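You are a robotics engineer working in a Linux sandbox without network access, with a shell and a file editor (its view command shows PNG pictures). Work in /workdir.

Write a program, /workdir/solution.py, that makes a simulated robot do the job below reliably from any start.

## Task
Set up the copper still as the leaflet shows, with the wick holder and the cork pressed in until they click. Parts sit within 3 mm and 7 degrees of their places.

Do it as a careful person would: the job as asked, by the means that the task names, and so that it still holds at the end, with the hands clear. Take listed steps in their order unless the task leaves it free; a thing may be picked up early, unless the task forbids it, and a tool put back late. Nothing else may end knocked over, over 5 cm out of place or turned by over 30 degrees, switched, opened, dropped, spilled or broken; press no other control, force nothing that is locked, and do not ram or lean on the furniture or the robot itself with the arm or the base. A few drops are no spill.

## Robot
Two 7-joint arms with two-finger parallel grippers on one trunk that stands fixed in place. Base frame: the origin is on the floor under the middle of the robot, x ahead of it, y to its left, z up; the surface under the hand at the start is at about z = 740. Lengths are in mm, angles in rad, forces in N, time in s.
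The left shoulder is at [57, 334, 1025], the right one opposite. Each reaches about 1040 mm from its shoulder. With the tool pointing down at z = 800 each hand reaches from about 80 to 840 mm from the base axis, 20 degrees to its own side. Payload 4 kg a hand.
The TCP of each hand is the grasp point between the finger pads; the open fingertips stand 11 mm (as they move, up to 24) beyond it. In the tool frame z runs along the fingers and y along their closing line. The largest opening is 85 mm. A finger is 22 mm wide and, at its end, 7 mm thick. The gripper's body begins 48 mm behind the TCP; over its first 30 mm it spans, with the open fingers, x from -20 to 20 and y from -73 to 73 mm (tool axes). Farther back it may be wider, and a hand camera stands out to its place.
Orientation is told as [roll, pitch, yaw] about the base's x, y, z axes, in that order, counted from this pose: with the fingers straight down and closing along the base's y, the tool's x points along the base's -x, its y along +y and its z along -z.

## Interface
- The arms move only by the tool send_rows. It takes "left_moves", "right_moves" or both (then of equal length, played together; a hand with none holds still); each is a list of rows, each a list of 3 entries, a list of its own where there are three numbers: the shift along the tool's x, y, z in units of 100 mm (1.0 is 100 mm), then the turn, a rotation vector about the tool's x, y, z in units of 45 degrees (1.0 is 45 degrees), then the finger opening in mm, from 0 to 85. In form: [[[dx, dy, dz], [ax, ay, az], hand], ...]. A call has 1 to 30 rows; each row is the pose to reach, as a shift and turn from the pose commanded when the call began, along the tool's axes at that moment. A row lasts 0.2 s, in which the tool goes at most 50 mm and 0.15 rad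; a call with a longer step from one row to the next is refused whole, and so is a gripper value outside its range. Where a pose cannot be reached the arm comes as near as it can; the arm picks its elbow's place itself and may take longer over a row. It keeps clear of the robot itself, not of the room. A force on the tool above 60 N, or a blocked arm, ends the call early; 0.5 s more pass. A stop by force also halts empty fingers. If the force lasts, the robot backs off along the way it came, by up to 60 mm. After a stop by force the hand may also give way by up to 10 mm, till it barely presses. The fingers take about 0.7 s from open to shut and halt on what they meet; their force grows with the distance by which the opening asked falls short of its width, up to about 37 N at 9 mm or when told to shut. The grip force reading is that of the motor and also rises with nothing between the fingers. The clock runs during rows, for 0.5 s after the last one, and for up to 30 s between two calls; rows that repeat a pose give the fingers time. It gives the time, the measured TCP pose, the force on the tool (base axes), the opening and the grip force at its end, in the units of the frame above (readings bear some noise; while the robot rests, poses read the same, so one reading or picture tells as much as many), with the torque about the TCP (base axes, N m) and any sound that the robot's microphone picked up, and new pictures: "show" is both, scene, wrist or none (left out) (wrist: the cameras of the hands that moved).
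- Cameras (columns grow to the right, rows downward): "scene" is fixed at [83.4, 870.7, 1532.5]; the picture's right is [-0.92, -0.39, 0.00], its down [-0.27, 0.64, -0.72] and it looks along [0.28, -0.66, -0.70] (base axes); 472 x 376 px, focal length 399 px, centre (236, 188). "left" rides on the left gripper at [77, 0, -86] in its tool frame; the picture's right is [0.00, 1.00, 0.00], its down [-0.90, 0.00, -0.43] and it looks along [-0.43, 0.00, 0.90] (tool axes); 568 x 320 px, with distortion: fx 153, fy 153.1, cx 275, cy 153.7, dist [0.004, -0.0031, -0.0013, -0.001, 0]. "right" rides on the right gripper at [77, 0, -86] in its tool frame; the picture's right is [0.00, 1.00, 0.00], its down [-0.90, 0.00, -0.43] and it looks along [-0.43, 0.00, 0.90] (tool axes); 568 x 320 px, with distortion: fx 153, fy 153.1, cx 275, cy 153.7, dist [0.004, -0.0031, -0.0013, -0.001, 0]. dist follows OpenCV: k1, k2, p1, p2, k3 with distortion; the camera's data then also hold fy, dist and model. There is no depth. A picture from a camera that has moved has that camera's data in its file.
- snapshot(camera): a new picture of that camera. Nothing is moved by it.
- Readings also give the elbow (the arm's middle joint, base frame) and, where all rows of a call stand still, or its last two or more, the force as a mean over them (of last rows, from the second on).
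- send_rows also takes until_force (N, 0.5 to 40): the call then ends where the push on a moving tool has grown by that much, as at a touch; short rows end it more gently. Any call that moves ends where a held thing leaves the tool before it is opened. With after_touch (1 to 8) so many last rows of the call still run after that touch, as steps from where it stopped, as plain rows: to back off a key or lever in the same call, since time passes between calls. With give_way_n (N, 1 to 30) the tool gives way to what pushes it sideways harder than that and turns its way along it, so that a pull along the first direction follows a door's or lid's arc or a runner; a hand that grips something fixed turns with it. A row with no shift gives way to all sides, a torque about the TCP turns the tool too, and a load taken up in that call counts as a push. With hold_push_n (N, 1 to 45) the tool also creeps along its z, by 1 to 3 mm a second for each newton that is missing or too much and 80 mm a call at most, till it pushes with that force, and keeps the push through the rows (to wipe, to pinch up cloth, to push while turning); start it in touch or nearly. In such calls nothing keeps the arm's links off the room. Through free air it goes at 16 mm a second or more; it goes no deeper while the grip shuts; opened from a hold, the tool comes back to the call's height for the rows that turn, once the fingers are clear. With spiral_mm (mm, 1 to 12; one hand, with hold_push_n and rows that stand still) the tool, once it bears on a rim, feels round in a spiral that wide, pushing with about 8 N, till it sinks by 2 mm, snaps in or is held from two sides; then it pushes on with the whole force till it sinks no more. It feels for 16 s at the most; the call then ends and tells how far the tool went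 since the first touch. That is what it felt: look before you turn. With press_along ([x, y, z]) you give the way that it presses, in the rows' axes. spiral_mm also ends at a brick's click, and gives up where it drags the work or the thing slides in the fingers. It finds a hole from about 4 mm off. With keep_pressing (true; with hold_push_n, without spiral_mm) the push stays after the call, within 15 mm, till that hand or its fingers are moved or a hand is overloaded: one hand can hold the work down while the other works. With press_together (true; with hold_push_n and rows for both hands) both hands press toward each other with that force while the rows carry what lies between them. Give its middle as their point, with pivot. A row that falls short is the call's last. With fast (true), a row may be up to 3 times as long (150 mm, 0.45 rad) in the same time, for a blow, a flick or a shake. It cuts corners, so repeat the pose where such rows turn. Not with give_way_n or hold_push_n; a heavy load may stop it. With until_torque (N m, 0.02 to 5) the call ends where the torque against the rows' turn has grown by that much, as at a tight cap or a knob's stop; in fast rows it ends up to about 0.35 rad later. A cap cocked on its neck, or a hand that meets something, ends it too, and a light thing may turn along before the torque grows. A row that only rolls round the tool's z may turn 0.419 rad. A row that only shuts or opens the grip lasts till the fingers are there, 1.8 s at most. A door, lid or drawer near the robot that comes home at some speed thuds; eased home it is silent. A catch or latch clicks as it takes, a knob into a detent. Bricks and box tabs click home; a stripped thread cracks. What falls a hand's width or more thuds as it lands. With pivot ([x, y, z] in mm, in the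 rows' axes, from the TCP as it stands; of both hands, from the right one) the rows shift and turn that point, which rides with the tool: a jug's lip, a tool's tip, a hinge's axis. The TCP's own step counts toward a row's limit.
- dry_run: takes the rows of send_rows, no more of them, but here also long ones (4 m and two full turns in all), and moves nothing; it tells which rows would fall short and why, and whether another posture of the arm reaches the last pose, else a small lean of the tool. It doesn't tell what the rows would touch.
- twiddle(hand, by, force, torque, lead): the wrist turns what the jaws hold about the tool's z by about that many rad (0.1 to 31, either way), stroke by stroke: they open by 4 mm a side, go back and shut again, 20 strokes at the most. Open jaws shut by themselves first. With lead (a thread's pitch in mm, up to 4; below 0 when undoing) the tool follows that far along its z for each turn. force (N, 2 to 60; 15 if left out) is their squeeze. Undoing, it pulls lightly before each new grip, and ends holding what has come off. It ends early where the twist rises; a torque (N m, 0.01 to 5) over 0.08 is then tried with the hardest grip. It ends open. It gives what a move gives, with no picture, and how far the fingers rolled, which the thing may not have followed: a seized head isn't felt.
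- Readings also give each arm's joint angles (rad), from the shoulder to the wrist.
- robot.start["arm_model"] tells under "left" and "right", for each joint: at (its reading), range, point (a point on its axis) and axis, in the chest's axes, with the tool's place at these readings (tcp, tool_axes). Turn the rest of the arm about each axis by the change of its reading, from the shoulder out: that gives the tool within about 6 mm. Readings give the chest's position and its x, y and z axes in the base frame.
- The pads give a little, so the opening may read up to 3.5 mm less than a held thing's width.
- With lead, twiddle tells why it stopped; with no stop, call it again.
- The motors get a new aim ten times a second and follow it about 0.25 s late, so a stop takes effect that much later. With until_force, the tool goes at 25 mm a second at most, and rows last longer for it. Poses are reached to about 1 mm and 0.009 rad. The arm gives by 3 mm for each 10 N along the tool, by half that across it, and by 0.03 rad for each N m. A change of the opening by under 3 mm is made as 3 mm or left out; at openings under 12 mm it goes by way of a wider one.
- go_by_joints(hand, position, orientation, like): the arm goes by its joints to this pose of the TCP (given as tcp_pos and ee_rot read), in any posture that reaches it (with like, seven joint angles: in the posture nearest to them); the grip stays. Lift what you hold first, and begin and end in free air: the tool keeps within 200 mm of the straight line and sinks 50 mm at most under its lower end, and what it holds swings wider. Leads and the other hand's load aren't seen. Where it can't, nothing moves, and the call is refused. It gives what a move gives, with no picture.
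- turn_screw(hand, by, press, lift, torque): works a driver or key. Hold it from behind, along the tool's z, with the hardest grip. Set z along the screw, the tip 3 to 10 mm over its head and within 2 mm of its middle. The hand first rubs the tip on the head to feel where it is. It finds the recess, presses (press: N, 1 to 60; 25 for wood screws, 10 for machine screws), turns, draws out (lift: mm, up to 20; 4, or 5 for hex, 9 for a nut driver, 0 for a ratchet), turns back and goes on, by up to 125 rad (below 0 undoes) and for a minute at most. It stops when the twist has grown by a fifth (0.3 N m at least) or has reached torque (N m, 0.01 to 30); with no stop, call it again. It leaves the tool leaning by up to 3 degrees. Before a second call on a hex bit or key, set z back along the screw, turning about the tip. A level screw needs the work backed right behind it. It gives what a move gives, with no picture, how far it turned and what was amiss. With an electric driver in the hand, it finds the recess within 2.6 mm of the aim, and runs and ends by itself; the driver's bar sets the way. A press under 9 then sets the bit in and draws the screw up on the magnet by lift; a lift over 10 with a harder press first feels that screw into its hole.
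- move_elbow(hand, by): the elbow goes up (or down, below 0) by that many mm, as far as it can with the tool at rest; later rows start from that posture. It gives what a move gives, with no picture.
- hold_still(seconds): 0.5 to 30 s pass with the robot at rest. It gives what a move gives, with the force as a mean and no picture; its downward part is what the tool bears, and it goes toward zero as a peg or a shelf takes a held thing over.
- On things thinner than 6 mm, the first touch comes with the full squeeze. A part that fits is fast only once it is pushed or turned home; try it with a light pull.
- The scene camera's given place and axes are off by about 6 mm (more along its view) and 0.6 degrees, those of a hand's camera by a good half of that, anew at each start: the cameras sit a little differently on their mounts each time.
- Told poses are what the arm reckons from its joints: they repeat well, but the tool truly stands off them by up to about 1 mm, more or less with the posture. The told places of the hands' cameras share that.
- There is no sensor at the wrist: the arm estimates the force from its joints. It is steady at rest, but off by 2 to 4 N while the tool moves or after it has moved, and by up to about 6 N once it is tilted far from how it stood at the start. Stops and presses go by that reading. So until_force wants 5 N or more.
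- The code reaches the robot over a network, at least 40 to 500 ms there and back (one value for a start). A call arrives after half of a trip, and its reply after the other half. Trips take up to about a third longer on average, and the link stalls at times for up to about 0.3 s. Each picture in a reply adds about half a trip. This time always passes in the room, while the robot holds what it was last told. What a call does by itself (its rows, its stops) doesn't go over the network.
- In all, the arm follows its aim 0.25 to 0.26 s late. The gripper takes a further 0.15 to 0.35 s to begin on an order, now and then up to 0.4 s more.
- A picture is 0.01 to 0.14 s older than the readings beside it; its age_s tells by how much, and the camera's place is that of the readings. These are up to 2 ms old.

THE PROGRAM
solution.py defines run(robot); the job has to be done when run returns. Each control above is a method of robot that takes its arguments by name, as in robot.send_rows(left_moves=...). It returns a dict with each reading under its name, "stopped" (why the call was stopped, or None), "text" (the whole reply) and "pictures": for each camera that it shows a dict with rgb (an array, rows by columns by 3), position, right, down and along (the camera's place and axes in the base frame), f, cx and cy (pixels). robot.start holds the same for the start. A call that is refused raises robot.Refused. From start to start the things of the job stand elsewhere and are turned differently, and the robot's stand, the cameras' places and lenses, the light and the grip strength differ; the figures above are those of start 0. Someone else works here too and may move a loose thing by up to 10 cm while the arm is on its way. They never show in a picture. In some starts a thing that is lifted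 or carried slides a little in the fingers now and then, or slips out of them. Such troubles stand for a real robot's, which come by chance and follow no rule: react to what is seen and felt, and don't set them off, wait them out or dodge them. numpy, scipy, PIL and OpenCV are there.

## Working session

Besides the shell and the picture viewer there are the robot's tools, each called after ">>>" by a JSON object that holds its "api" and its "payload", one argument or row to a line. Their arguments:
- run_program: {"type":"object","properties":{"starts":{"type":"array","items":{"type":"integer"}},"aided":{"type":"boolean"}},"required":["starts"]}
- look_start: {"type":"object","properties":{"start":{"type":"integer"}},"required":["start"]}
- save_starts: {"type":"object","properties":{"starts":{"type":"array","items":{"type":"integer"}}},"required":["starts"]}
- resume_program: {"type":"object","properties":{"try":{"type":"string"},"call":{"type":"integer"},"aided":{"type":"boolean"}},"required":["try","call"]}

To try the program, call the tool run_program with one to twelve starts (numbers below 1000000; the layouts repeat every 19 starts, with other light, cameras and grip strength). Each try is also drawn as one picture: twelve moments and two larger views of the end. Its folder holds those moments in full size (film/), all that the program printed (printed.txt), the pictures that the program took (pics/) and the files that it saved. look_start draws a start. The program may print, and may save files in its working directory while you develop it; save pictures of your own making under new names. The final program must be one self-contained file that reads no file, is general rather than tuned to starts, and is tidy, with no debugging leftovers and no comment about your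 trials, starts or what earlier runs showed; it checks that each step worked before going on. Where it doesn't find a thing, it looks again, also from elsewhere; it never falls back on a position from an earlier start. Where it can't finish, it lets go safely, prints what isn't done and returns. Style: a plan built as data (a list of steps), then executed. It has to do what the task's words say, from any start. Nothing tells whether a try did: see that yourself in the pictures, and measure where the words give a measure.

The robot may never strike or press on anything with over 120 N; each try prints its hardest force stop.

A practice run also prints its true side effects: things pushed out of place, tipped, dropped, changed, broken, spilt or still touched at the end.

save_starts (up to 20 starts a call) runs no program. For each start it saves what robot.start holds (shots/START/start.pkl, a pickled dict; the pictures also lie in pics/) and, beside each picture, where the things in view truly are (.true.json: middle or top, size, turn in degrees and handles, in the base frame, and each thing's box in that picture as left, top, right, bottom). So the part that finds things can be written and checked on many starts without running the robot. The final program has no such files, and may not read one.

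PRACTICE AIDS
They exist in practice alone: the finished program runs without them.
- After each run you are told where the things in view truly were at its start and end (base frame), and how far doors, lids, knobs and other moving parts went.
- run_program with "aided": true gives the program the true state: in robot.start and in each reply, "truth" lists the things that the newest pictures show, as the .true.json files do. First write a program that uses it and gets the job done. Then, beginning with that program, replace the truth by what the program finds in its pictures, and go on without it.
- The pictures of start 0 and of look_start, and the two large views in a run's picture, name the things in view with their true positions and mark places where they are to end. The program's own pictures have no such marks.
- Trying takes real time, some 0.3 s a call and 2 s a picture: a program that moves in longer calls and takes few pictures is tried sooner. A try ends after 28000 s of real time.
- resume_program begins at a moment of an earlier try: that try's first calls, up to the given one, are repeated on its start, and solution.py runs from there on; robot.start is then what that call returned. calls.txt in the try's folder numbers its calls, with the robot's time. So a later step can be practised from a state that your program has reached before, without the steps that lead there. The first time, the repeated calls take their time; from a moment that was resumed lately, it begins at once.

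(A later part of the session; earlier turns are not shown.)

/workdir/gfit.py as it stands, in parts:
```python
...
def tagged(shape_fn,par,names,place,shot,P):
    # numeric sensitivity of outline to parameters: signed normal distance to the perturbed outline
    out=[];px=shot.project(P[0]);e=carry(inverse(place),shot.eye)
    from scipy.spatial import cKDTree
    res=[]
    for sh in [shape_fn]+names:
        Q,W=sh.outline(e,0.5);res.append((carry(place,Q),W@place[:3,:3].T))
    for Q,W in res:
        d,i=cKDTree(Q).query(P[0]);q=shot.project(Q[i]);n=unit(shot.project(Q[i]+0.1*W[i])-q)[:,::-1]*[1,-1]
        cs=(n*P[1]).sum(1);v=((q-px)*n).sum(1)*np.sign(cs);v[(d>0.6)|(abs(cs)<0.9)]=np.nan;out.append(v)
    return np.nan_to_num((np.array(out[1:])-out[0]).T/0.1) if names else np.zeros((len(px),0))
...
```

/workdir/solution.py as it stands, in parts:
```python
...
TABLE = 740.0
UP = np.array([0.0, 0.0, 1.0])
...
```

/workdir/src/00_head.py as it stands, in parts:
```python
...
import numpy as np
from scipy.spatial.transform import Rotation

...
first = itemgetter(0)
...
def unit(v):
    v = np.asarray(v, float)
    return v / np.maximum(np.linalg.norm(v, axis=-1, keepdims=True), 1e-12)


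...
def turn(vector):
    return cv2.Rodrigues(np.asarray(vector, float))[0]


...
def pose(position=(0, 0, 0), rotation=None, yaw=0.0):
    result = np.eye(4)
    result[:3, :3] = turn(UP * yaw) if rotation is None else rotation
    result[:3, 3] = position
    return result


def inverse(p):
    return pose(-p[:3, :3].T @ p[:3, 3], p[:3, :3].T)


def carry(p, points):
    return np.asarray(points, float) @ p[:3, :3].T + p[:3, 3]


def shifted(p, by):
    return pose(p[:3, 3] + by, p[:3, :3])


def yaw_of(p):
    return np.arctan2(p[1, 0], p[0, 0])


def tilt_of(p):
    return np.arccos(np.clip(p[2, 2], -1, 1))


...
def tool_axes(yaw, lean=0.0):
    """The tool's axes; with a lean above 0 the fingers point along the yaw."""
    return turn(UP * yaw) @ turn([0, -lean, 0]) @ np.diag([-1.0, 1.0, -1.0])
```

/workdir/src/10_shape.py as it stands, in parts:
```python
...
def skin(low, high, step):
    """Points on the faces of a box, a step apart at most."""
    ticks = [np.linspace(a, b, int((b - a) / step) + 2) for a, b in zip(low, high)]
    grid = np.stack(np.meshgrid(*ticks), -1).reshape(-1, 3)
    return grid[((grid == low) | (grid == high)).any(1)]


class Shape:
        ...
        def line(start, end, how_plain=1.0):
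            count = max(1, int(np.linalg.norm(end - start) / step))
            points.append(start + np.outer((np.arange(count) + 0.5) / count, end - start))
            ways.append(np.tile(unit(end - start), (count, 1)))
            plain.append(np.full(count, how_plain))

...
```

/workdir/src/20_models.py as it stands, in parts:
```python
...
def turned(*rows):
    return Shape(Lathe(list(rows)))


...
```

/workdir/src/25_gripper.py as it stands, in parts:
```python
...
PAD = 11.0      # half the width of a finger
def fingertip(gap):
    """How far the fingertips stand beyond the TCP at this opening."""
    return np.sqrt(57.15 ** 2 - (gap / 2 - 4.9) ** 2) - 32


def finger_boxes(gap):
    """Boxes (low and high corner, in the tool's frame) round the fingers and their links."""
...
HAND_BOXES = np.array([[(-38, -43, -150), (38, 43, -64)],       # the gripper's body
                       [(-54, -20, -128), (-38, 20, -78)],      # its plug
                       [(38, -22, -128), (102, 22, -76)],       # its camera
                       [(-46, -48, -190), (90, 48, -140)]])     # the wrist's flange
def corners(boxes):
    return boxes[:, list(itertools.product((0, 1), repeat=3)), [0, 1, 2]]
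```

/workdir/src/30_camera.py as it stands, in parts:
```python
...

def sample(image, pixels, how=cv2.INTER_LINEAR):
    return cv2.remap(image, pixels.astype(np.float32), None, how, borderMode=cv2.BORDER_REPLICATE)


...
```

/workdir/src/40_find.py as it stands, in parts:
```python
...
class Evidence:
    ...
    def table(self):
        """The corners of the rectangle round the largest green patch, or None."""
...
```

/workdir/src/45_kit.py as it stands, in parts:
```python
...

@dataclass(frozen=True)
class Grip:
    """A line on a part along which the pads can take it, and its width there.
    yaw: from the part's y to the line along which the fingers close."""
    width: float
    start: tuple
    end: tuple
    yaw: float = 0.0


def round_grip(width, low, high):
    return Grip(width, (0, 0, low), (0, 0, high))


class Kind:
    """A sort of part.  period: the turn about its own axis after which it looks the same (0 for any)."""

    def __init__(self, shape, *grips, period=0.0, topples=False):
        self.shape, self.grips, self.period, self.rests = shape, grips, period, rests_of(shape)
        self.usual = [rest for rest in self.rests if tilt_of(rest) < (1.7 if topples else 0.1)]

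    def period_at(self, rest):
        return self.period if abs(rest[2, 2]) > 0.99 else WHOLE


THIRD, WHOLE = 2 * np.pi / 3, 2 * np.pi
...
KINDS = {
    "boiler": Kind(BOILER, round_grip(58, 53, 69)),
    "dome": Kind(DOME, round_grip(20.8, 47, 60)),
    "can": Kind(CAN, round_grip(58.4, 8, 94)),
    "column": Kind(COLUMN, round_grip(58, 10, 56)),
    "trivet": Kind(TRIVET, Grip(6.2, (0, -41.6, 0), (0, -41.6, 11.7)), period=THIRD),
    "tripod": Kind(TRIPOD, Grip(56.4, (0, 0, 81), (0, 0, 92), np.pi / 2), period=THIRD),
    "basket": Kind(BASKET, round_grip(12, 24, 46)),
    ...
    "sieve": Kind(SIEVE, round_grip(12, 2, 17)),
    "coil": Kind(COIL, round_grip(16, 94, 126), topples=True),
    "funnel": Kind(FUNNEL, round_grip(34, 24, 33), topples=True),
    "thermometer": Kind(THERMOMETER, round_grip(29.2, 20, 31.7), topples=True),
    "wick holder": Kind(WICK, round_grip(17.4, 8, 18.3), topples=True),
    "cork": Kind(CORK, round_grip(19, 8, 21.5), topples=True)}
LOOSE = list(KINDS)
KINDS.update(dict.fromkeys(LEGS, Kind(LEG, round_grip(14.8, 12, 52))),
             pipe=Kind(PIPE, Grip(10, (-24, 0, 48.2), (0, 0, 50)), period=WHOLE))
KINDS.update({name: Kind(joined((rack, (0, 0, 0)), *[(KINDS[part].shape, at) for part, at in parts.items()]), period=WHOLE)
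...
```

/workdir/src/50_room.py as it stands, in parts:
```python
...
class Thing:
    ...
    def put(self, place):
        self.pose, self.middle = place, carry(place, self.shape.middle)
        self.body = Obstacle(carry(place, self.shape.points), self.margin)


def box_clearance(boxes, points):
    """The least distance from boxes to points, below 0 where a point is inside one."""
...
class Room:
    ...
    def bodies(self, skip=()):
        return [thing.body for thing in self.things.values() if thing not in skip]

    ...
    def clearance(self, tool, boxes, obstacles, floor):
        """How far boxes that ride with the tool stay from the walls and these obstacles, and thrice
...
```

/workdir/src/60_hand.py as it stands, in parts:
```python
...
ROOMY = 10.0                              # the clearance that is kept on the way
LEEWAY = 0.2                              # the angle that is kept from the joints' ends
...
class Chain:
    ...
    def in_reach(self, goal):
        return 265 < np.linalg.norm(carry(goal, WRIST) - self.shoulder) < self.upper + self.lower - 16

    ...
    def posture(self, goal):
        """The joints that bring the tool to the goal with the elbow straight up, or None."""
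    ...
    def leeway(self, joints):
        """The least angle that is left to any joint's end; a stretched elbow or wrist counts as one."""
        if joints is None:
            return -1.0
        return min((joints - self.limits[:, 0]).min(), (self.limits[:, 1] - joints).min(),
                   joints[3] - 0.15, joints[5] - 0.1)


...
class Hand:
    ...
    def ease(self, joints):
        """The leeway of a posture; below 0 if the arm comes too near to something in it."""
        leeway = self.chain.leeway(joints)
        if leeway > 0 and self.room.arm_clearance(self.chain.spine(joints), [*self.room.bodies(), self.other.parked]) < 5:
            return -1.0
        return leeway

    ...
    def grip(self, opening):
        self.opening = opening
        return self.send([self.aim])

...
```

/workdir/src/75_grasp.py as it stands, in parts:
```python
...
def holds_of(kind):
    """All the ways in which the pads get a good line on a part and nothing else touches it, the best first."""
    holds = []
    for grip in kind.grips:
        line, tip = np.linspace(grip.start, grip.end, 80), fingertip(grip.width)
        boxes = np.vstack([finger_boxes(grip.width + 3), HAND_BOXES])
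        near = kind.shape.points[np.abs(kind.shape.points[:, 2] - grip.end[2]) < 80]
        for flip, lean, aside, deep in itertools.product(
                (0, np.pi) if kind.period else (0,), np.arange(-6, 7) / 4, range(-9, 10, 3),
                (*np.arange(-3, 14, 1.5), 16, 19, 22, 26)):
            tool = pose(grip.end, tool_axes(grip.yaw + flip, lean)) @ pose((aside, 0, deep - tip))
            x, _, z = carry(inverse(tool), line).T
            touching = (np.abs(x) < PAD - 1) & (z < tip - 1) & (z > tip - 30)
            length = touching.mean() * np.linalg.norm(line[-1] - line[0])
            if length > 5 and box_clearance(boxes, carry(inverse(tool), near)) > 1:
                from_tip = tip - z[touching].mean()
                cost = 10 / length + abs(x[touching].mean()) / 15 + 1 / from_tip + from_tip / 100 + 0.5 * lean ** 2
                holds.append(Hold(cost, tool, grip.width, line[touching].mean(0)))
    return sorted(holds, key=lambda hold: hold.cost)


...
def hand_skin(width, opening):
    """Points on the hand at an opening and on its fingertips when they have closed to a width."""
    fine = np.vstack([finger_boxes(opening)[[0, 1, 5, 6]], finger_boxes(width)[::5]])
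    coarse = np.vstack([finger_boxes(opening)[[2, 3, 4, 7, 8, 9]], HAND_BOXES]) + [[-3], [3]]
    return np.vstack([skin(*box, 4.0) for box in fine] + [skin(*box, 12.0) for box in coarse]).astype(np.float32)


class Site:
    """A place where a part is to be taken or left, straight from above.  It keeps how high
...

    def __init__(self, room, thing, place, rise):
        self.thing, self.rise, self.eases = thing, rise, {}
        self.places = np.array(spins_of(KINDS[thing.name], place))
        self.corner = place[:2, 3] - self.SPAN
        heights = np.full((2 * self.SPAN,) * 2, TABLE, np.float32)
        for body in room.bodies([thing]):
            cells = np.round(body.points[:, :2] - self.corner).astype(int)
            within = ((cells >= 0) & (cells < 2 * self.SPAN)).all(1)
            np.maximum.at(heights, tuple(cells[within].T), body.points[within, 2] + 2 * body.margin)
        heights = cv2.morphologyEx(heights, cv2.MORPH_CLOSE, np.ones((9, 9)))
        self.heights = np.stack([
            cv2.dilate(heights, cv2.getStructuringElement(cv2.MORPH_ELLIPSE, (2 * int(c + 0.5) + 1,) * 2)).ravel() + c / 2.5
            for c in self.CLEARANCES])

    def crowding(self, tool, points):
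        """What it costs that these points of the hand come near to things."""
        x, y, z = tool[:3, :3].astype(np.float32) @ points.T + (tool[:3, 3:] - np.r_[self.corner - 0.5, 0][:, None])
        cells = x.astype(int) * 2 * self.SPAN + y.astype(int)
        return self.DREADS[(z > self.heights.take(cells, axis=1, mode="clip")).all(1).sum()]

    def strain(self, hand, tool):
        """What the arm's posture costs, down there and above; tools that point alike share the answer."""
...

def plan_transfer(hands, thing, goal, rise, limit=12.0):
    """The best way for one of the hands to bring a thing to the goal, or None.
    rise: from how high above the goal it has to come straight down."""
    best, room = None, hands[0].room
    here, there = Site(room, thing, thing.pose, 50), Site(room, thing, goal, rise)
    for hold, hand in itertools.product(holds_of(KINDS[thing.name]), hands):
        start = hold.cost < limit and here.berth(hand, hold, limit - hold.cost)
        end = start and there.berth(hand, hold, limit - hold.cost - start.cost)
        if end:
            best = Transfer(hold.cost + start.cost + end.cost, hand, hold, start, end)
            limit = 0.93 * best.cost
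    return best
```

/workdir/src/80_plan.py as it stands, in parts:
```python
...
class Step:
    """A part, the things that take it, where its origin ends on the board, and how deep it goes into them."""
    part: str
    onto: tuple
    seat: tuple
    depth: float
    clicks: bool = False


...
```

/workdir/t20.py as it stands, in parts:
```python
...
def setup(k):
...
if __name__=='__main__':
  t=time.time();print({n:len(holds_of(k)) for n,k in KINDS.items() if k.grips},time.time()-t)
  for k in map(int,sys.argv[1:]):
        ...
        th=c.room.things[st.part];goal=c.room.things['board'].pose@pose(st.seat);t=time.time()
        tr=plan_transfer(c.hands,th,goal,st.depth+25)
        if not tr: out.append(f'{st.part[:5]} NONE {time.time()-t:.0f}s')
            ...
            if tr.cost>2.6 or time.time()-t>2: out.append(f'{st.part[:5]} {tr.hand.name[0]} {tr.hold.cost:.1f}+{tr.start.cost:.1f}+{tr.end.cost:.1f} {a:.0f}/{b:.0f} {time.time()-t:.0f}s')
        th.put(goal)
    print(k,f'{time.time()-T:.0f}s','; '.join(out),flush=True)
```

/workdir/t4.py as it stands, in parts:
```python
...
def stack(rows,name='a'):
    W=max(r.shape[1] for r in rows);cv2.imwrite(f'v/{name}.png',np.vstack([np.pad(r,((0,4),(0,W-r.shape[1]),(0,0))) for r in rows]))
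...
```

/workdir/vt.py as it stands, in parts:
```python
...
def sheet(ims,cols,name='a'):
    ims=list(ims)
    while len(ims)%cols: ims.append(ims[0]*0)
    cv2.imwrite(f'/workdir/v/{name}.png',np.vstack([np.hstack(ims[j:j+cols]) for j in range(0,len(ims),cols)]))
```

```bash
cd /workdir; cat > t22.py <<'EOF'
from t20 import *
for k,n in ((2,'wick holder'),(1,'coil')):
    f,c=setup(k);th=c.room.things[n];a=Site(c.room,th,th.pose,50);R={}
    for h in holds_of(KINDS[n]):
        lean=round(np.arctan2(h.tool[0,2],-h.tool[2,2]),2)
        tools=a.places@h.tool;i=tools[:,2,2].argmin();T=tools[i]
        low=carry(T,corners(finger_boxes(h.width)[::5]).reshape(-1,3))[:,2].min()-TABLE
        if low>.6: R.setdefault(lean,[]).append((low,a.crowding(T,hand_skin(h.width,h.width+10)),[round(a.strain(x,T),1) for x in c.hands],[round(x.chain.leeway(x.chain.posture(T)),2) for x in c.hands]))
    for l in sorted(R): print(l,len(R[l]),min(R[l],key=lambda r:r[1]))
    print({n:t.middle.round() for n,t in c.room.things.items() if np.linalg.norm(t.middle-th.middle)<250},th.middle)
EOF
python3 t22.py
```

```text
-1.5 23 (np.float64(6.6378599067523965), np.float64(0.0), [inf, np.float64(0.3)], [-1.0, np.float64(0.42)])
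-1.25 12 (np.float64(1.4294804718902014), np.float64(inf), [inf, 0], [-1.0, np.float64(0.68)])
-1.0 5 (np.float64(1.3083630022044872), np.float64(inf), [inf, inf], [-1.0, np.float64(0.87)])
-0.75 4 (np.float64(1.1018734220424449), np.float64(inf), [inf, inf], [-1.0, np.float64(0.67)])
-0.5 7 (np.float64(1.1917284129688142), np.float64(inf), [inf, inf], [-1.0, np.float64(0.4)])
-0.25 14 (np.float64(0.8865903803925903), np.float64(inf), [inf, inf], [-1.0, np.float64(0.12)])
0.0 30 (np.float64(0.7000000000000455), np.float64(inf), [inf, inf], [-1.0, np.float64(-0.13)])
0.25 14 (np.float64(0.8865903803925903), np.float64(inf), [inf, inf], [-1.0, np.float64(0.12)])
0.5 7 (np.float64(1.1917284129688142), np.float64(inf), [inf, inf], [-1.0, np.float64(0.24)])
0.75 4 (np.float64(1.1018734220424449), np.float64(inf), [inf, inf], [-1.0, np.float64(0.26)])
1.0 5 (np.float64(1.3083630022044872), np.float64(inf), [inf, inf], [-1.0, np.float64(0.31)])
1.25 12 (np.float64(3.798924488109378), np.float64(4.0), [inf, np.float64(0.2)], [-1.0, np.float64(0.44)])
1.5 23 (np.float64(3.8575865519433137), np.float64(0.0), [inf, np.float64(0.3)], [-1.0, np.float64(0.41)])
{'pipe rack': array([ 635., -280.,  767.]), 'pipe': array([ 635., -246.,  791.]), 'lid': array([ 401., -488.,  750.]), 'funnel': array([ 474., -456.,  757.]), 'flask': array([ 445., -172.,  765.]), 'wick holder': array([ 435., -263.,  749.]), 'tripod': array([ 519., -186.,  786.]), 'coil': array([ 541., -393.,  760.]), 'can': array([ 514., -343.,  787.])} [ 434.64 -262.5   748.64]
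-1.5 54 (np.float64(9.88482823732204), np.float64(inf), [inf, inf], [np.float64(0.31), -1.0])
-1.25 47 (np.float64(7.058062913909112), np.float64(inf), [inf, inf], [-1.0, -1.0])
-1.0 42 (np.float64(5.9558596313373755), np.float64(inf), [inf, inf], [-1.0, -1.0])
-0.75 44 (np.float64(4.040569541739046), np.float64(inf), [inf, inf], [-1.0, -1.0])
-0.5 47 (np.float64(3.6470231868389646), np.float64(inf), [inf, inf], [-1.0, -1.0])
-0.25 55 (np.float64(6.3161976856972615), np.float64(inf), [inf, inf], [-1.0, -1.0])
0.0 60 (np.float64(9.5), np.float64(inf), [inf, inf], [-1.0, -1.0])
0.25 55 (np.float64(6.3161976856972615), np.float64(inf), [inf, inf], [-1.0, -1.0])
0.5 47 (np.float64(3.6470231868389646), np.float64(inf), [inf, inf], [-1.0, -1.0])
0.75 44 (np.float64(4.040569541739046), np.float64(inf), [inf, inf], [-1.0, -1.0])
1.0 42 (np.float64(5.9558596313373755), np.float64(inf), [inf, inf], [-1.0, -1.0])
1.25 47 (np.float64(7.058062913909112), np.float64(inf), [inf, inf], [-1.0, -1.0])
1.5 54 (np.float64(9.88482823732204), np.float64(inf), [inf, inf], [np.float64(0.31), -1.0])
{'leaflet': array([886.,  82., 825.]), 'board': array([499.,  20., 756.]), 'lamp': array([657., 110., 754.]), 'coil': array([675.,  -9., 760.])} [675.05  -9.21 760.5 ]
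```

```bash
cd /workdir; cat > ed.py <<'EOF'
def sub(f,a,b,n=1):
    f='/workdir/src/'+f if not f.startswith(('/','dev')) else f
    s=open(f).read();assert s.count(a)>=1,(f,a);open(f,'w').write(s.replace(a,b) if n==0 else s.replace(a,b,n))
def cut(f,a,b,new):
    f='/workdir/src/'+f
    s=open(f).read();i=s.index(a);j=s.index(b,i+1) if b else len(s);open(f,'w').write(s[:i]+new+s[j:])
EOF
python3 - <<'EOF'
from ed import *
cut('45_kit.py','@dataclass(frozen=True)\nclass Grip','class Kind','''@dataclass(frozen=True)
class Grip:
    """A line on a part along which the pads can take it, and its width there.  The fingers come along
    the part's -z and close along its y, or else along these axes turned by a rotation vector."""
    width: float
    start: tuple
    end: tuple
    turned: tuple = (0, 0, 0)


def round_grip(width, low, high):
    return Grip(width, (0, 0, low), (0, 0, high))


def flat_grip(low, high, inner, outer):
    """On two faces that are square to the part's axis."""
    return Grip(high - low, (0, -inner, (low + high) / 2), (0, -outer, (low + high) / 2), (np.pi / 2, 0, 0))


''')
sub('45_kit.py','(0, 0, 92), np.pi / 2)','(0, 0, 92), (0, 0, np.pi / 2))')
sub('45_kit.py','round_grip(16, 94, 126)','round_grip(16, 94, 126), round_grip(42, 40, 85)')
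sub('45_kit.py','round_grip(29.2, 20, 31.7)','round_grip(29.2, 20, 31.7), flat_grip(20, 31.7, 3, 14.6)')
sub('45_kit.py','round_grip(17.4, 8, 18.3)','round_grip(17.4, 8, 18.3), flat_grip(0, 24.6, -3.6, 3.6)')
sub('45_kit.py','round_grip(19, 8, 21.5)','round_grip(19, 8, 21.5), flat_grip(0, 21.5, -5.7, 5.7)')
sub('75_grasp.py','''        near = kind.shape.points[np.abs(kind.shape.points[:, 2] - grip.end[2]) < 80]
''','')
sub('75_grasp.py','inverse(tool), near))','inverse(tool), kind.shape.points))')
sub('75_grasp.py','tool_axes(grip.yaw + flip, lean))','turn(grip.turned) @ tool_axes(flip, lean))')
sub('75_grasp.py','(0, np.pi) if kind.period else (0,), np.arange(-6, 7) / 4, range(-9, 10, 3),','(0, np.pi) if kind.period or grip.turned[0] else (0,), [0] if grip.turned[0] else np.arange(-6, 7) / 4,\n                range(-9, 10, 3),')
s=open('src/75_grasp.py').read()
s+='''

def free_spots(room, thing):
    """Open places on the table, those that are roomy and near to the thing first."""
    others = np.vstack([body.points[::3, :2] for body in room.bodies([thing])])
    low, high = room.table.min(0) + 70, room.table.max(0) - 110
    grid = np.stack(np.meshgrid(*[np.arange(a, b, 25) for a, b in zip(low, high)]), -1).reshape(-1, 2)
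    free = cKDTree(others).query(grid)[0] - thing.shape.reach
    worth = (np.minimum(free, 110) - np.linalg.norm(grid - thing.middle[:2], axis=1) / 8
             - np.maximum(np.linalg.norm(np.abs(grid) - (57, 250), axis=1) - 520, 0))
    spots = []
    for i in np.argsort(-worth):
        if free[i] > 20 and len(spots) < 6 and all(np.linalg.norm(grid[i] - spot) > 90 for spot in spots):
            spots.append(grid[i])
    return spots


def plan_relay(hands, thing, goal, rise, limit):
    """The best way to set a thing down in the open so that it can be brought to the goal from there, or None."""
    best, room, kind = None, hands[0].room, KINDS[thing.name]
    here, there = Site(room, thing, thing.pose), Site(room, thing, goal, rise)
    rests = sorted(kind.rests, key=lambda rest: abs(tilt_of(rest) - min(tilt_of(thing.pose), np.pi / 2)))
    for rest, spot in itertools.product(rests, free_spots(room, thing)):
        for yaw in np.arange(0, max(kind.period_at(rest), 0.1), np.pi / 3):
            place = pose(yaw=yaw) @ rest
            place[:3, 3] += (*(spot - carry(place, kind.shape.middle)[:2]), TABLE)
            stop = Site(room, thing, place)
            onward = plan_transfer(hands, stop, there, limit - 1.5)
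            relay = onward and plan_transfer(hands, here, stop, limit - onward.cost)
            if relay:
                best, limit = relay, 0.9 * (relay.cost + onward.cost)
                best.total = relay.cost + onward.cost  # DEV
        if best:
            return best
    return None
'''
s=s.replace('''def plan_transfer(hands, thing, goal, rise, limit=12.0):
    """The best way for one of the hands to bring a thing to the goal, or None.
    rise: from how high above the goal it has to come straight down."""
    best, room = None, hands[0].room
    here, there = Site(room, thing, thing.pose, 50), Site(room, thing, goal, rise)
    for hold, hand in itertools.product(holds_of(KINDS[thing.name]), hands):''','''def plan_transfer(hands, here, there, limit):
    """The best way under the limit for one of the hands to bring a part from one site to another, or None."""
    best = None
    for hold, hand in itertools.product(holds_of(KINDS[here.thing.name]), hands):''')
s=s.replace('def __init__(self, room, thing, place, rise):','def __init__(self, room, thing, place, rise=50.0):')
open('src/75_grasp.py','w').write(s)
sub('00_head.py','from scipy.spatial.transform','from scipy.spatial import cKDTree\nfrom scipy.spatial.transform')
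s=open('t20.py').read()
i=s.index("        tr=plan_transfer");j=s.index("        th.put(goal)")
s=s[:i]+'''        tr=plan_transfer(c.hands,Site(c.room,th,th.pose),Site(c.room,th,goal,st.depth+25),12)
        D=lambda tr:f'{tr.hand.name[0]} {tr.hold.cost:.1f}+{tr.start.cost:.1f}+{tr.end.cost:.1f} '+'/'.join('%.0f'%np.degrees(np.arccos(min(1,-(x.place@tr.hold.tool)[2,2]))) for x in(tr.start,tr.end))
        if not tr or tr.cost>3.2:
            o=f'{st.part[:5]} '+(D(tr) if tr else 'NONE')
            if not tr or tr.start.cost>1:
                re=plan_relay(c.hands,th,goal,st.depth+25,16);o+=' RELAY '+(D(re)+f' w{re.hold.width:.0f} ={re.total:.1f}' if re else 'NONE')
            out.append(o+f' {time.time()-t:.0f}s')
'''+s[j:]
s=s.replace("print({n:len(holds_of(k)) for n,k in KINDS.items() if k.grips},time.time()-t)","")
open('t20.py','w').write(s)
EOF
export OMP_NUM_THREADS=1 OPENBLAS_NUM_THREADS=1; (timeout 560 python3 t20.py 0 1 2 3 4 5 6 7 8 > o1.txt 2>&1 &  timeout 560 python3 t20.py 9 10 11 12 13 14 15 16 17 18 > o2.txt 2>&1; wait); cat o1.txt o2.txt
```

```text
0 20s wick  NONE RELAY r 2.2+1.0+0.1 10/0 w25 =10.4 5s
1 54s wick  NONE RELAY r 1.8+1.1+0.5 10/10 w25 =9.7 6s; coil NONE RELAY NONE 37s
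2 15s wick  NONE RELAY r 1.8+0.5+1.0 0/10 w25 =9.5 5s
3 12s wick  NONE RELAY l 2.4+0.2+0.8 30/20 w25 =9.8 5s
4 20s wick  r 3.3+1.1+1.7 18/72 RELAY l 2.2+0.0+0.3 0/10 w25 =8.7 6s; coil l 3.7+5.8+1.8 11/86 RELAY r 3.7+6.4+0.6 11/11 w16 =13.4 5s; baske l 1.5+0.4+1.5 29/29 2s
5 14s wick  l 3.3+1.2+1.7 18/72 RELAY l 1.8+0.3+0.0 10/0 w25 =8.4 5s; coil r 1.9+0.5+2.0 4/86 0s
6 45s wick  NONE RELAY r 2.2+0.2+0.7 0/50 w25 =10.9 8s; coil NONE RELAY NONE 30s
7 14s wick  NONE RELAY r 3.3+1.2+0.8 21/18 w17 =12.2 4s
8 12s wick  NONE RELAY l 2.2+0.1+0.1 20/20 w25 =8.5 4s; therm l 2.1+1.0+1.0 21/72 1s
9 18s wick  l 3.3+1.1+1.8 18/72 RELAY l 1.6+0.7+0.2 0/0 w25 =8.7 5s
10 43s wick  l 3.3+1.7+1.7 18/72 RELAY l 3.3+1.7+1.1 18/18 w17 =12.0 6s; coil NONE RELAY NONE 29s; pipe NONE RELAY r 0.8+0.4+0.1 14/14 w10 =2.6 1s
11 14s wick  NONE RELAY l 2.4+0.2+0.2 40/30 w25 =9.3 5s; cork r 2.7+0.7+1.4 4/86 1s
12 26s wick  NONE RELAY l 2.3+0.8+0.5 33/33 w17 =9.9 15s
13 15s wick  NONE RELAY l 2.2+0.5+0.2 40/20 w25 =9.1 8s
14 14s wick  NONE RELAY r 1.6+0.1+0.0 0/0 w25 =8.4 5s
15 49s wick  l 3.3+1.1+1.7 18/72 RELAY r 1.6+0.3+0.3 0/0 w25 =9.7 10s; coil NONE RELAY NONE 28s; therm NONE RELAY l 2.2+2.1+0.1 50/0 w12 =7.3 4s
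16 45s wick  l 3.3+1.4+1.8 18/72 RELAY l 1.8+0.3+0.4 10/0 w25 =8.7 4s; coil NONE RELAY NONE 35s
17 17s wick  r 3.3+1.3+2.0 18/72 RELAY r 1.6+0.0+0.1 0/0 w25 =8.0 5s; coil r 1.8+3.0+0.8 21/72 RELAY r 1.6+3.0+0.7 21/21 w16 =7.9 4s
18 42s wick  NONE RELAY r 2.0+0.5+0.0 0/0 w25 =9.0 5s; sieve l 1.4+0.5+1.4 14/14 2s; coil NONE RELAY NONE 28s
```

```bash
cd /workdir; cat > t22.py <<'EOF'
from t20 import *
ims=[]
for k in (1,4,6,10,15,16,17,18):
    n='coil';f,c=setup(k);th=c.room.things[n];a=Site(c.room,th,th.pose,50);R={}
    for h in holds_of(KINDS[n]):
        lean=round(np.arctan2(h.tool[0,2],-h.tool[2,2]),2)
        if abs(lean)<1.2: continue
        tools=a.places@h.tool;i=tools[:,2,2].argmin();T=tools[i];x=c.hands[1]
        R.setdefault((lean,h.width),[]).append((float(a.crowding(T,hand_skin(h.width,h.width+10))),round(x.chain.leeway(x.chain.posture(T)),2),round(x.ease(x.chain.posture(T)),2),round(x.clearance(shifted(T,UP*50),HAND_BOXES))))
    print(k,th.middle.round(),c.room.table.min(0).round(),{(float(l[0]),l[1]):tuple(map(float,min(R[l],key=lambda r:r[0]))) for l in sorted(R) if l[1]>20})
    H=a.heights[0].reshape(660,660)[::-1,::-1][130:530,130:530];im=cv2.applyColorMap(np.clip((H-740)*2,0,255).astype('u1'),cv2.COLORMAP_TURBO)
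    for p in th.body.points: cv2.circle(im,(int(200-(p[1]-th.pose[1,3])),int(200-(p[0]-th.pose[0,3]))),1,(255,255,255) if (p-th.pose[:3,3])@th.pose[:3,2]<92 else (0,255,255))
    u=int(200-(c.room.table.min(0)[1]-th.pose[1,3]));cv2.line(im,(u,0),(u,400),(0,0,255));cv2.putText(im,str(k),(5,20),0,.7,(255,255,255));ims.append(im)
sheet(ims,4)
EOF
python3 t22.py
```

```text
1 [675.  -9. 760.] [ 246. -574.] {(-1.5, 42): (inf, -1.0, -1.0, 13.0), (-1.25, 42): (inf, -1.0, -1.0, 0.0), (1.25, 42): (inf, -1.0, -1.0, 12.0), (1.5, 42): (inf, -1.0, -1.0, 21.0)}
4 [ 526. -118.  760.] [ 244. -525.] {(-1.5, 42): (inf, 0.6, 0.6, 30.0), (-1.25, 42): (inf, 0.62, 0.62, 30.0), (1.25, 42): (inf, 0.62, 0.62, 30.0), (1.5, 42): (inf, 0.6, 0.6, 30.0)}
6 [ 336. -430.  760.] [ 300. -574.] {(-1.5, 42): (0.0, 0.05, 0.05, 30.0), (-1.25, 42): (0.0, -1.0, -1.0, 16.0), (1.25, 42): (0.0, -1.0, -1.0, 30.0), (1.5, 42): (0.0, 0.05, 0.05, 30.0)}
10 [ 625. -570.  760.] [ 402. -670.] {(-1.5, 42): (0.0, 0.92, -1.0, -53.0), (-1.25, 42): (0.0, 0.87, -1.0, -96.0), (1.25, 42): (0.0, 0.87, -1.0, -56.0), (1.5, 42): (0.0, 0.92, -1.0, -11.0)}
15 [ 763. -562.  760.] [ 354. -622.] {(-1.5, 42): (0.0, -1.0, -1.0, -78.0), (-1.25, 42): (0.0, 0.6, -1.0, -106.0), (1.25, 42): (0.0, 0.6, -1.0, -80.0), (1.5, 42): (0.0, -1.0, -1.0, -51.0)}
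16 [ 740. -267.  760.] [ 330. -537.] {(-1.5, 42): (inf, 0.57, 0.57, 30.0), (-1.25, 42): (inf, 0.46, 0.46, 30.0), (1.25, 42): (inf, 0.46, 0.46, 30.0), (1.5, 42): (inf, 0.57, 0.57, 30.0)}
17 [ 643. -280.  760.] [ 246. -628.] {(-1.5, 42): (inf, 0.78, 0.78, 30.0), (-1.25, 42): (inf, 0.79, 0.79, 30.0), (1.25, 42): (inf, 0.79, 0.79, 30.0), (1.5, 42): (inf, 0.78, 0.78, 30.0)}
18 [ 613. -526.  760.] [ 252. -622.] {(-1.5, 42): (0.0, 0.96, -1.0, -26.0), (-1.25, 42): (0.0, 0.45, -1.0, -45.0), (1.25, 42): (0.0, -0.0, -0.0, -27.0), (1.5, 42): (0.0, 0.01, -1.0, -7.0)}
```

View /workdir/v/a.png

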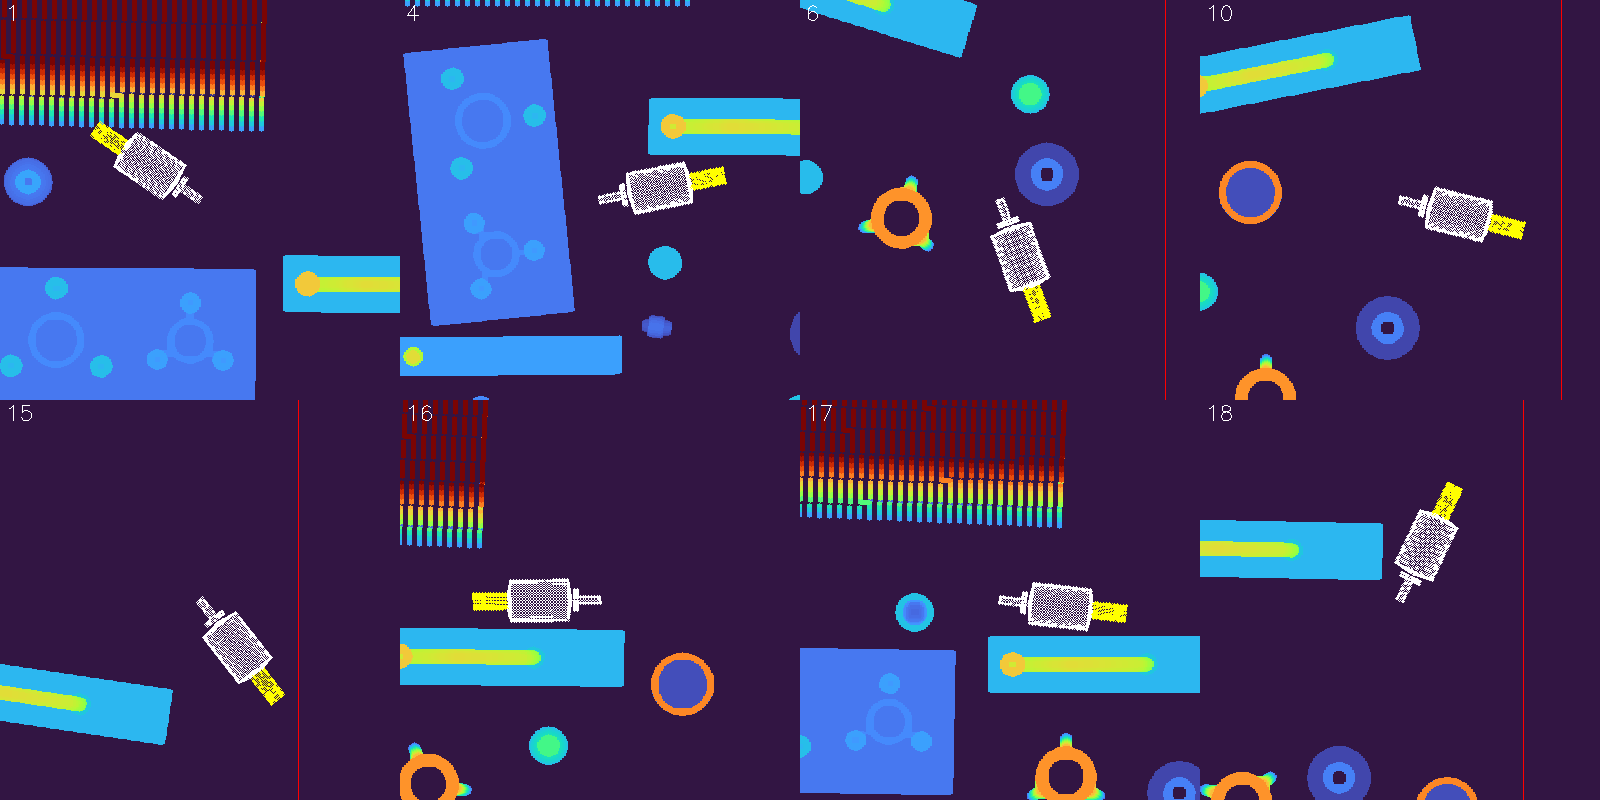

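```bash
cd /workdir; cat > src/75_grasp.py <<'EOF'


# ---------------------------------------------------------------- choosing how to take a part

@dataclass(eq=False)
class Hold:
    """One way of having a part in the fingers: the tool's pose in the part's frame, the part's width,
    and the middle of where the pads touch it."""
    cost: float
    shape: Shape
    tool: np.ndarray
    width: float
    pivot: np.ndarray

    @cached_property
    def clean(self):
        """Whether nothing but the pads touches the part."""
        boxes = np.vstack([finger_boxes(self.width + 3), HAND_BOXES])
        return box_clearance(boxes, carry(inverse(self.tool), self.shape.points)) > 1


@dataclass
class Berth:
    """Where a part is while it is taken or let go of, and how wide the fingers open there."""
    cost: float
    place: np.ndarray
    opening: float


@dataclass
class Transfer:
    """Which hand takes a part how, where from and where to."""
    cost: float
    hand: Hand
    hold: Hold
    start: Berth
    end: Berth


@lru_cache(maxsize=None)
def holds_of(kind):
    """The ways in which the pads get a good line on a part, in families that have the tool turned alike."""
    families = []
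    for grip in kind.grips:
        line, tip = np.linspace(grip.start, grip.end, 60), fingertip(grip.width)
        span = np.linalg.norm(line[-1] - line[0])
        step = 1.5 if span < 14 else 3.0
        offsets = np.array(list(itertools.product(np.arange(-12, 13, step), (0,), np.arange(-3, 9 + min(span, 20), step))))
        for flip, lean in itertools.product((0, np.pi) if kind.period or not grip.leans else (0,),
                                            np.arange(-10, 11) / 4 if grip.leans else (0,)):
            axes, family = turn(grip.turned) @ tool_axes(flip, lean), []
            x, _, z = np.moveaxis((line - line[-1]) @ axes - offsets[:, None], -1, 0)
            touches = (np.abs(x) < PAD - 1) & (z < -1) & (z > -30)
            for i in np.flatnonzero(touches.mean(1) * span > 5):
                aside, deep = x[i, touches[i]].mean(), -z[i, touches[i]].mean()
                cost = 10 / (touches[i].mean() * span) + abs(aside) / 15 + 1 / deep + deep / 100
                family.append(Hold(cost, kind.shape, pose(line[-1] + axes @ (offsets[i] - UP * tip), axes),
                                   grip.width, line[touches[i]].mean(0)))
            families.append(sorted(family, key=lambda hold: hold.cost))
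    return [family for family in families if family]


def spins_of(kind, place):
    """The poses that a part at this place has when it is turned into itself."""
    if kind.period:
        return [place @ pose(yaw=yaw) for yaw in np.arange(0, WHOLE - 0.1, kind.period)]
    level = np.arctan2(place[2, 1], place[2, 0]) if tilt_of(place) > 0.1 else -yaw_of(place)
    return [place @ pose(yaw=level + yaw) for yaw in np.arange(36) * WHOLE / 36]


@lru_cache(maxsize=None)
def hand_skin(width, opening):
    """Points on the open fingers; and on the whole hand, with the fingertips as they close to a width."""
    fingers = np.vstack([skin(*box, 4.0) for box in finger_boxes(opening)[[0, 1, 5, 6]]])
    coarse = np.vstack([finger_boxes(opening)[[2, 3, 4, 7, 8, 9]], HAND_BOXES]) + [[-3], [3]]
    others = [skin(*box, 4.0) for box in finger_boxes(width)[::5]] + [skin(*box, 12.0) for box in coarse]
    return len(fingers), np.vstack([fingers, *others]).T.astype(np.float32)


class Site:
    """A place where a part is to be taken or left, straight from above.  It keeps how high
    the hand has to stay round it, for several clearances."""
    CLEARANCES, DREADS = (1.5, 3, 5, 8), (np.inf, 4.0, 1.0, 0.3, 0.0)
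    SPAN = 330

    def __init__(self, room, thing, place, rise=50.0):
        self.kind, self.rise = KINDS[thing.name], rise
        self.places = np.array(spins_of(self.kind, place))
        self.corner = np.r_[place[:2, 3] - self.SPAN - 0.5, 0]
        others = self.relief(np.vstack([body.points + UP * 2 * body.margin for body in room.bodies([thing])]), 13)
        self.heights = np.stack([cv2.dilate(others, disc(c)).ravel() + c / 2.5 for c in self.CLEARANCES])
        self.own = cv2.dilate(self.relief(carry(place, thing.shape.points), 5), disc(1)).ravel()
        self.turns, self.strain, self.berth = map(lru_cache(maxsize=None), (self.turns, self.strain, self.berth))

    def relief(self, points, gap):
        """The greatest height of the points over each square millimetre, with narrow gaps closed."""
        heights = np.full((2 * self.SPAN,) * 2, TABLE, np.float32)
        cells = (points - self.corner)[:, :2].astype(int)
        within = ((cells >= 0) & (cells < 2 * self.SPAN)).all(1)
        np.maximum.at(heights, tuple(cells[within].T), points[within, 2].astype(np.float32))
        return cv2.morphologyEx(heights, cv2.MORPH_CLOSE, np.ones((gap, gap)))

    def crowding(self, tool, width, opening):
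        """What it costs that the hand comes near to things."""
        fingers, points = hand_skin(width, opening)
        x, y, z = np.float32(tool[:3, :3]) @ points + np.float32(tool[:3, 3] - self.corner)[:, None]
        cells = x.astype(int) * 2 * self.SPAN + y.astype(int)
        if (z[:fingers] < self.own.take(cells[:fingers])).any():
            return np.inf
        return self.DREADS[(z > self.heights.take(cells, axis=1, mode="clip")).all(1).sum()]

    def turns(self, hand, lead):
        """The part's spins that suit a family of holds, the likeliest first, with what their slants cost."""
        tools = self.places @ lead.tool
        outward = unit((tools[0, :3, 3] - hand.chain.shoulder) * (1, 1, 0))
        tilts, rolls = np.arccos(np.clip(-tools[:, 2, 2], -1, 1)), np.abs(tools[:, 2, 1])
        costs = 0.7 * tilts ** 2 + 0.1 * (1 - tools[:, :3, 0] @ outward) + 5 * rolls ** 2
        return [(costs[i], i) for i in np.argsort(costs) if tilts[i] < 1.65 and rolls[i] < 0.55]

    def strain(self, hand, lead, spin):
        """What the arm's posture costs for a family of holds, down there and above."""
        tools = [shifted(self.places[spin] @ lead.tool, UP * up) for up in (self.rise, 0)]
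        if not hand.chain.in_reach(tools[0]) or hand.clearance(tools[0], HAND_BOXES) < ROOMY + 2:
            return np.inf
        ease = min(hand.ease(hand.chain.posture(tool)) for tool in tools)
        return 2 * max(0, 0.55 - ease) if ease > LEEWAY else np.inf

    def berth(self, hand, lead, hold):
        """The best way for a hand to be here with a hold, or None."""
        best, limit = None, 8.0
        tips = carry(hold.tool, corners(finger_boxes(hold.width)[::5]).reshape(-1, 3))
        lowest = (self.places[:, 2, :3] @ tips.T).min(1) + self.places[:, 2, 3]
        for slant, spin in self.turns(hand, lead):
            if slant >= limit:
                break
            base = slant + self.strain(hand, lead, spin) if lowest[spin] > TABLE + 0.6 else np.inf
            for extra, pinch in ((6, 1.2), (10, 0.3), (15, 0.0)):
                if base + pinch < limit:
                    opening = min(max(hold.width + extra, 14), 85)
                    cost = base + pinch + self.crowding(self.places[spin] @ hold.tool, hold.width, opening)
                    if cost < limit:
                        best, limit = Berth(cost, self.places[spin], opening), cost - 0.03
        return best


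def plan_transfer(hands, here, there, limit, backward=False):
    """The best way under the limit for one of the hands to bring a part from one site to another, or None.
    backward: the second site is the likelier one to rule a hold out."""
    best, options = None, []
    for family, hand in itertools.product(holds_of(here.kind), hands):
        turns = [site.turns(hand, family[0]) for site in (here, there)]
        if all(turns):
            options.append((family[0].cost + turns[0][0][0] + turns[1][0][0], family, hand))
    for least, family, hand in sorted(options, key=first):
        sites, lead = (there, here) if backward else (here, there), family[0]
        if least >= limit or not all(any(site.strain(hand, lead, spin) < np.inf for _, spin in site.turns(hand, lead))
                                     for site in sites):
            continue
        for hold in family:
            cost, berths = least + hold.cost - lead.cost, []
            for site in sites:
                berth = cost < limit and hold.clean and site.berth(hand, lead, hold)
                cost += berth.cost - site.turns(hand, lead)[0][0] if berth else np.inf
                berths.append(berth)
            if cost < limit:
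                best, limit = Transfer(cost, hand, hold, *berths[::-1 if backward else 1]), 0.93 * cost
    return best


def free_spots(room, thing):
    """Open places on the table, those that are roomy and near to the thing first."""
    others = np.vstack([body.points[::3, :2] for body in room.bodies([thing])])
    low, high = room.table.min(0) + 70, room.table.max(0) - 110
    grid = np.stack(np.meshgrid(*[np.arange(a, b, 25) for a, b in zip(low, high)]), -1).reshape(-1, 2)
    free = cKDTree(others).query(grid)[0] - thing.shape.reach
    worth = (np.minimum(free, 110) - np.linalg.norm(grid - thing.middle[:2], axis=1) / 8
             - np.maximum(np.linalg.norm(np.abs(grid) - (57, 250), axis=1) - 520, 0))
    spots = []
    for i in np.argsort(-worth):
        if free[i] > 20 and len(spots) < 6 and all(np.linalg.norm(grid[i] - spot) > 90 for spot in spots):
            spots.append(grid[i])
    return spots


def plan_relay(hands, thing, here, there, limit):
    """The best way to set a thing down in the open so that it can be brought on from there, or None."""
    best, room, kind = None, hands[0].room, here.kind
    rests = sorted(kind.rests, key=lambda rest: abs(tilt_of(rest) - min(tilt_of(thing.pose), np.pi / 2)))
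    for rest, spot in itertools.product(rests, free_spots(room, thing)):
        for yaw in np.arange(0, max(kind.period_at(rest), 0.1), np.pi / 3):
            place = pose(yaw=yaw) @ rest
            place[:3, 3] += (*(spot - carry(place, kind.shape.middle)[:2]), TABLE)
            stop = Site(room, thing, place)
            relay = plan_transfer(hands, here, stop, limit - 1.5)
            onward = relay and plan_transfer(hands, stop, there, limit - relay.cost, backward=True)
            if onward:
                best, limit = relay, 0.9 * (relay.cost + onward.cost)
                best.total = relay.cost + onward.cost  # DEV
        if best:
            return best
    return None
EOF
python3 - <<'EOF'
from ed import *
sub('45_kit.py','''    the part's -z and close along its y, or else along these axes turned by a rotation vector."""''','''    the part's -z and close along its y, or else along these axes turned by a rotation vector.
    leans: they may also come at a slant about the line that they close along."""''')
sub('45_kit.py','    turned: tuple = (0, 0, 0)\n','    turned: tuple = (0, 0, 0)\n    leans: bool = True\n')
sub('45_kit.py','(np.pi / 2, 0, 0))','(np.pi / 2, 0, 0), False)')
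sub('45_kit.py','Grip(10, (-24, 0, 48.2), (0, 0, 50)),','*[Grip(10, (-24, 0, 48.2), (0, 0, 50), (roll, 0, 0)) for roll in (0, -0.3, 0.3)],\n                       ')
sub('45_kit.py','                        period=WHOLE))','                       period=WHOLE))')
sub('30_camera.py','''def sample(image''','''def disc(radius):
    return cv2.getStructuringElement(cv2.MORPH_ELLIPSE, (2 * int(radius + 0.5) + 1,) * 2)


def sample(image''')
sub('80_plan.py','''    clicks: bool = False
''','''    clicks: bool = False
''')
s=open('t20.py').read()
s=s.replace("tr=plan_transfer(c.hands,Site(c.room,th,th.pose),Site(c.room,th,goal,st.depth+25),12)","A,B=Site(c.room,th,th.pose),Site(c.room,th,shifted(goal,UP*3.5*st.clicks),st.depth+25);tr=plan_transfer(c.hands,A,B,12)").replace("plan_relay(c.hands,th,goal,st.depth+25,16)","plan_relay(c.hands,th,A,B,tr.cost+1.5 if tr else 18)").replace("tr.cost>3.2","tr.cost>3.6 or time.time()-t>2").replace("tr.start.cost>1:","tr.start.cost>1.5:")
open('t20.py','w').write(s)
EOF
cat > all20.sh <<'EOF'
export OMP_NUM_THREADS=1 OPENBLAS_NUM_THREADS=1; (timeout 560 python3 t20.py 0 1 2 3 4 5 6 7 8 > o1.txt 2>&1 &  timeout 560 python3 t20.py 9 10 11 12 13 14 15 16 17 18 > o2.txt 2>&1; wait); cat o1.txt o2.txt
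EOF
bash all20.sh
```

```text
0 14s wick  NONE RELAY r 2.2+1.0+0.4 10/0 w25 =8.5 4s
1 15s wick  NONE RELAY r 1.9+0.8+0.5 10/10 w25 =7.8 3s; coil NONE RELAY l 1.0+2.2+0.0 20/4 w42 =5.5 4s
2 12s wick  NONE RELAY r 1.4+0.7+0.6 4/4 w17 =7.7 5s
3 11s lamp r 1.8+0.0+0.0 0/0 2s; wick  NONE RELAY l 1.9+0.7+0.8 10/10 w25 =8.0 4s
4 11s wick  r 2.3+0.4+1.5 18/72 1s; coil r 2.5+3.6+1.5 27/72 RELAY r 1.2+2.2+0.3 31/26 w16 =6.7 3s
5 8s lamp r 1.8+0.0+0.0 0/0 2s; wick  r 2.3+0.4+1.7 18/72 1s; coil r 1.2+0.9+2.0 20/86 0s
6 13s wick  NONE RELAY r 1.4+0.5+0.0 11/4 w17 =8.1 3s; coil l 0.8+1.8+2.7 30/86 RELAY r 0.7+0.5+0.8 14/14 w42 =4.0 4s
7 11s wick  NONE RELAY r 2.1+1.6+0.8 21/18 w17 =9.5 3s
8 9s wick  NONE RELAY l 2.2+0.1+0.2 20/20 w25 =6.7 3s
9 10s lamp r 1.8+0.0+0.0 0/0 2s; wick  l 2.3+0.4+1.6 18/72 1s
10 17s wick  l 2.5+1.7+1.2 18/72 RELAY NONE 8s; coil NONE RELAY r 0.7+0.1+0.1 10/10 w42 =2.9 3s
11 11s wick  NONE RELAY l 2.2+0.6+0.4 20/20 w25 =7.7 4s; cork r 1.4+0.8+1.5 18/72 1s
12 15s wick  NONE RELAY l 1.9+0.6+0.3 33/33 w17 =7.2 6s
13 8s wick  NONE RELAY l 2.3+0.4+0.2 30/30 w25 =12.1 3s
14 11s lamp r 1.8+0.0+0.0 0/0 2s; wick  NONE RELAY r 1.3+0.2+0.1 4/4 w17 =5.9 3s
15 10s lamp r 1.8+0.0+0.0 0/0 2s; wick  l 2.3+0.4+1.5 18/72 1s; coil NONE RELAY r 0.7+0.7+0.0 22/10 w42 =3.5 2s; therm r 1.3+1.9+2.8 20/86 RELAY l 1.1+0.5+0.2 10/10 w29 =4.2 2s
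16 12s wick  l 2.3+0.7+1.6 18/72 1s; coil NONE RELAY NONE 7s
17 11s wick  r 2.3+0.6+1.7 18/72 1s; coil r 1.5+2.5+0.8 38/57 RELAY r 0.7+1.6+0.6 11/11 w16 =5.1 3s
18 12s wick  NONE RELAY r 1.9+0.5+0.0 0/0 w25 =7.0 4s; coil r 0.8+0.7+3.1 20/86 0s
```

```bash
cd /workdir; cat > t21.py <<'EOF'
from t20 import *
k,n=14,'wick holder'
f,c=setup(k)
for st in PLAN:
    th=c.room.things[st.part];goal=c.room.things['board'].pose@pose(st.seat)
    if st.part==n: break
    th.put(goal)
sp=free_spots(c.room,th);print(np.round(sp));kind=KINDS[n];print([round(np.degrees(tilt_of(r))) for r in kind.rests])
b=Site(c.room,th,shifted(goal,UP*3.5),33)
for yaw in range(6):
    place=pose((*sp[0],TABLE),yaw=yaw*np.pi/3)@kind.usual[1];a=Site(c.room,th,place);o=[]
    for fam in holds_of(kind):
        h=fam[0];lean=round(np.arctan2(h.tool[0,2],-h.tool[2,2]),2)
        R=[(h.cost,*[(x.cost if x else 99) for x in [s.berth(hand,fam[0],h) for s in (a,b)]]) for h in fam if h.clean for hand in c.hands]
        R=np.array(R)
        if .4<abs(lean)<1.4 and R[:,1].min()<99: o.append(f'{lean} {R[R.sum(1).argmin()].round(1)} {R.min(0).round(1)}')
    print(yaw,*o,sep='\n   ')
EOF
python3 t21.py
```

```text
[[ 322.  192.]
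 [ 447.  -58.]
 [ 472.  342.]
 [ 372.  442.]
 [ 397.  142.]
 [ 372. -283.]]
[0, 90, 128, 180]
0
   -1.25 [2.3 0.4 1.6] [1.2 0.1 1.3]
   1.0 [ 1.9  0.6 99. ] [1.2 0.6 0.8]
   1.25 [ 1.5  0.2 99. ] [ 1.2  0.2 99. ]
1
   -1.25 [ 1.5  0.8 99. ] [1.2 0.8 1.3]
   -1.0 [ 1.7  1.  99. ] [1.2 1.  0.8]
   1.0 [ 1.9 99.   0.8] [1.2 4.6 0.8]
   1.25 [ 1.5  0.8 99. ] [ 1.2  0.8 99. ]
2
   -1.25 [2.3 0.4 1.6] [1.2 0.1 1.3]
   -1.0 [ 1.9  0.8 99. ] [1.2 0.8 0.8]
   1.0 [ 1.9 99.   0.8] [1.2 0.9 0.8]
   1.25 [ 1.5  0.2 99. ] [ 1.2  0.2 99. ]
3
   -1.25 [2.3 0.5 1.6] [1.2 0.2 1.3]
   -1.0 [ 1.9  0.4 99. ] [1.2 0.4 0.8]
   -0.75 [ 2.  99.   0.4] [1.2 0.9 0.4]
   0.5 [2.6 1.2 1.3] [1.2 1.2 0.3]
   0.75 [ 2.  99.   0.5] [1.2 0.5 0.5]
   1.0 [ 1.9  0.3 99. ] [1.2 0.3 0.8]
   1.25 [ 1.5  0.1 99. ] [ 1.2  0.1 99. ]
4
   -1.25 [ 1.5  0.8 99. ] [1.2 0.8 1.3]
   -1.0 [ 1.9  0.8 99. ] [1.2 0.8 0.8]
   -0.75 [ 2.  99.   0.4] [1.2 1.1 0.4]
   0.75 [ 2.  99.   0.5] [1.2 3.3 0.5]
   1.0 [ 1.9 99.   0.8] [1.2 1.7 0.8]
   1.25 [ 1.5  0.8 99. ] [ 1.2  0.8 99. ]
5
   -1.25 [2.3 0.5 1.6] [1.2 0.2 1.3]
   -1.0 [ 1.9 99.   0.8] [1.2 4.3 0.8]
   0.75 [ 2.  99.   0.5] [1.2 2.9 0.5]
   1.0 [ 1.9  0.3 99. ] [1.2 0.3 0.8]
   1.25 [ 1.5  0.1 99. ] [ 1.2  0.1 99. ]
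```

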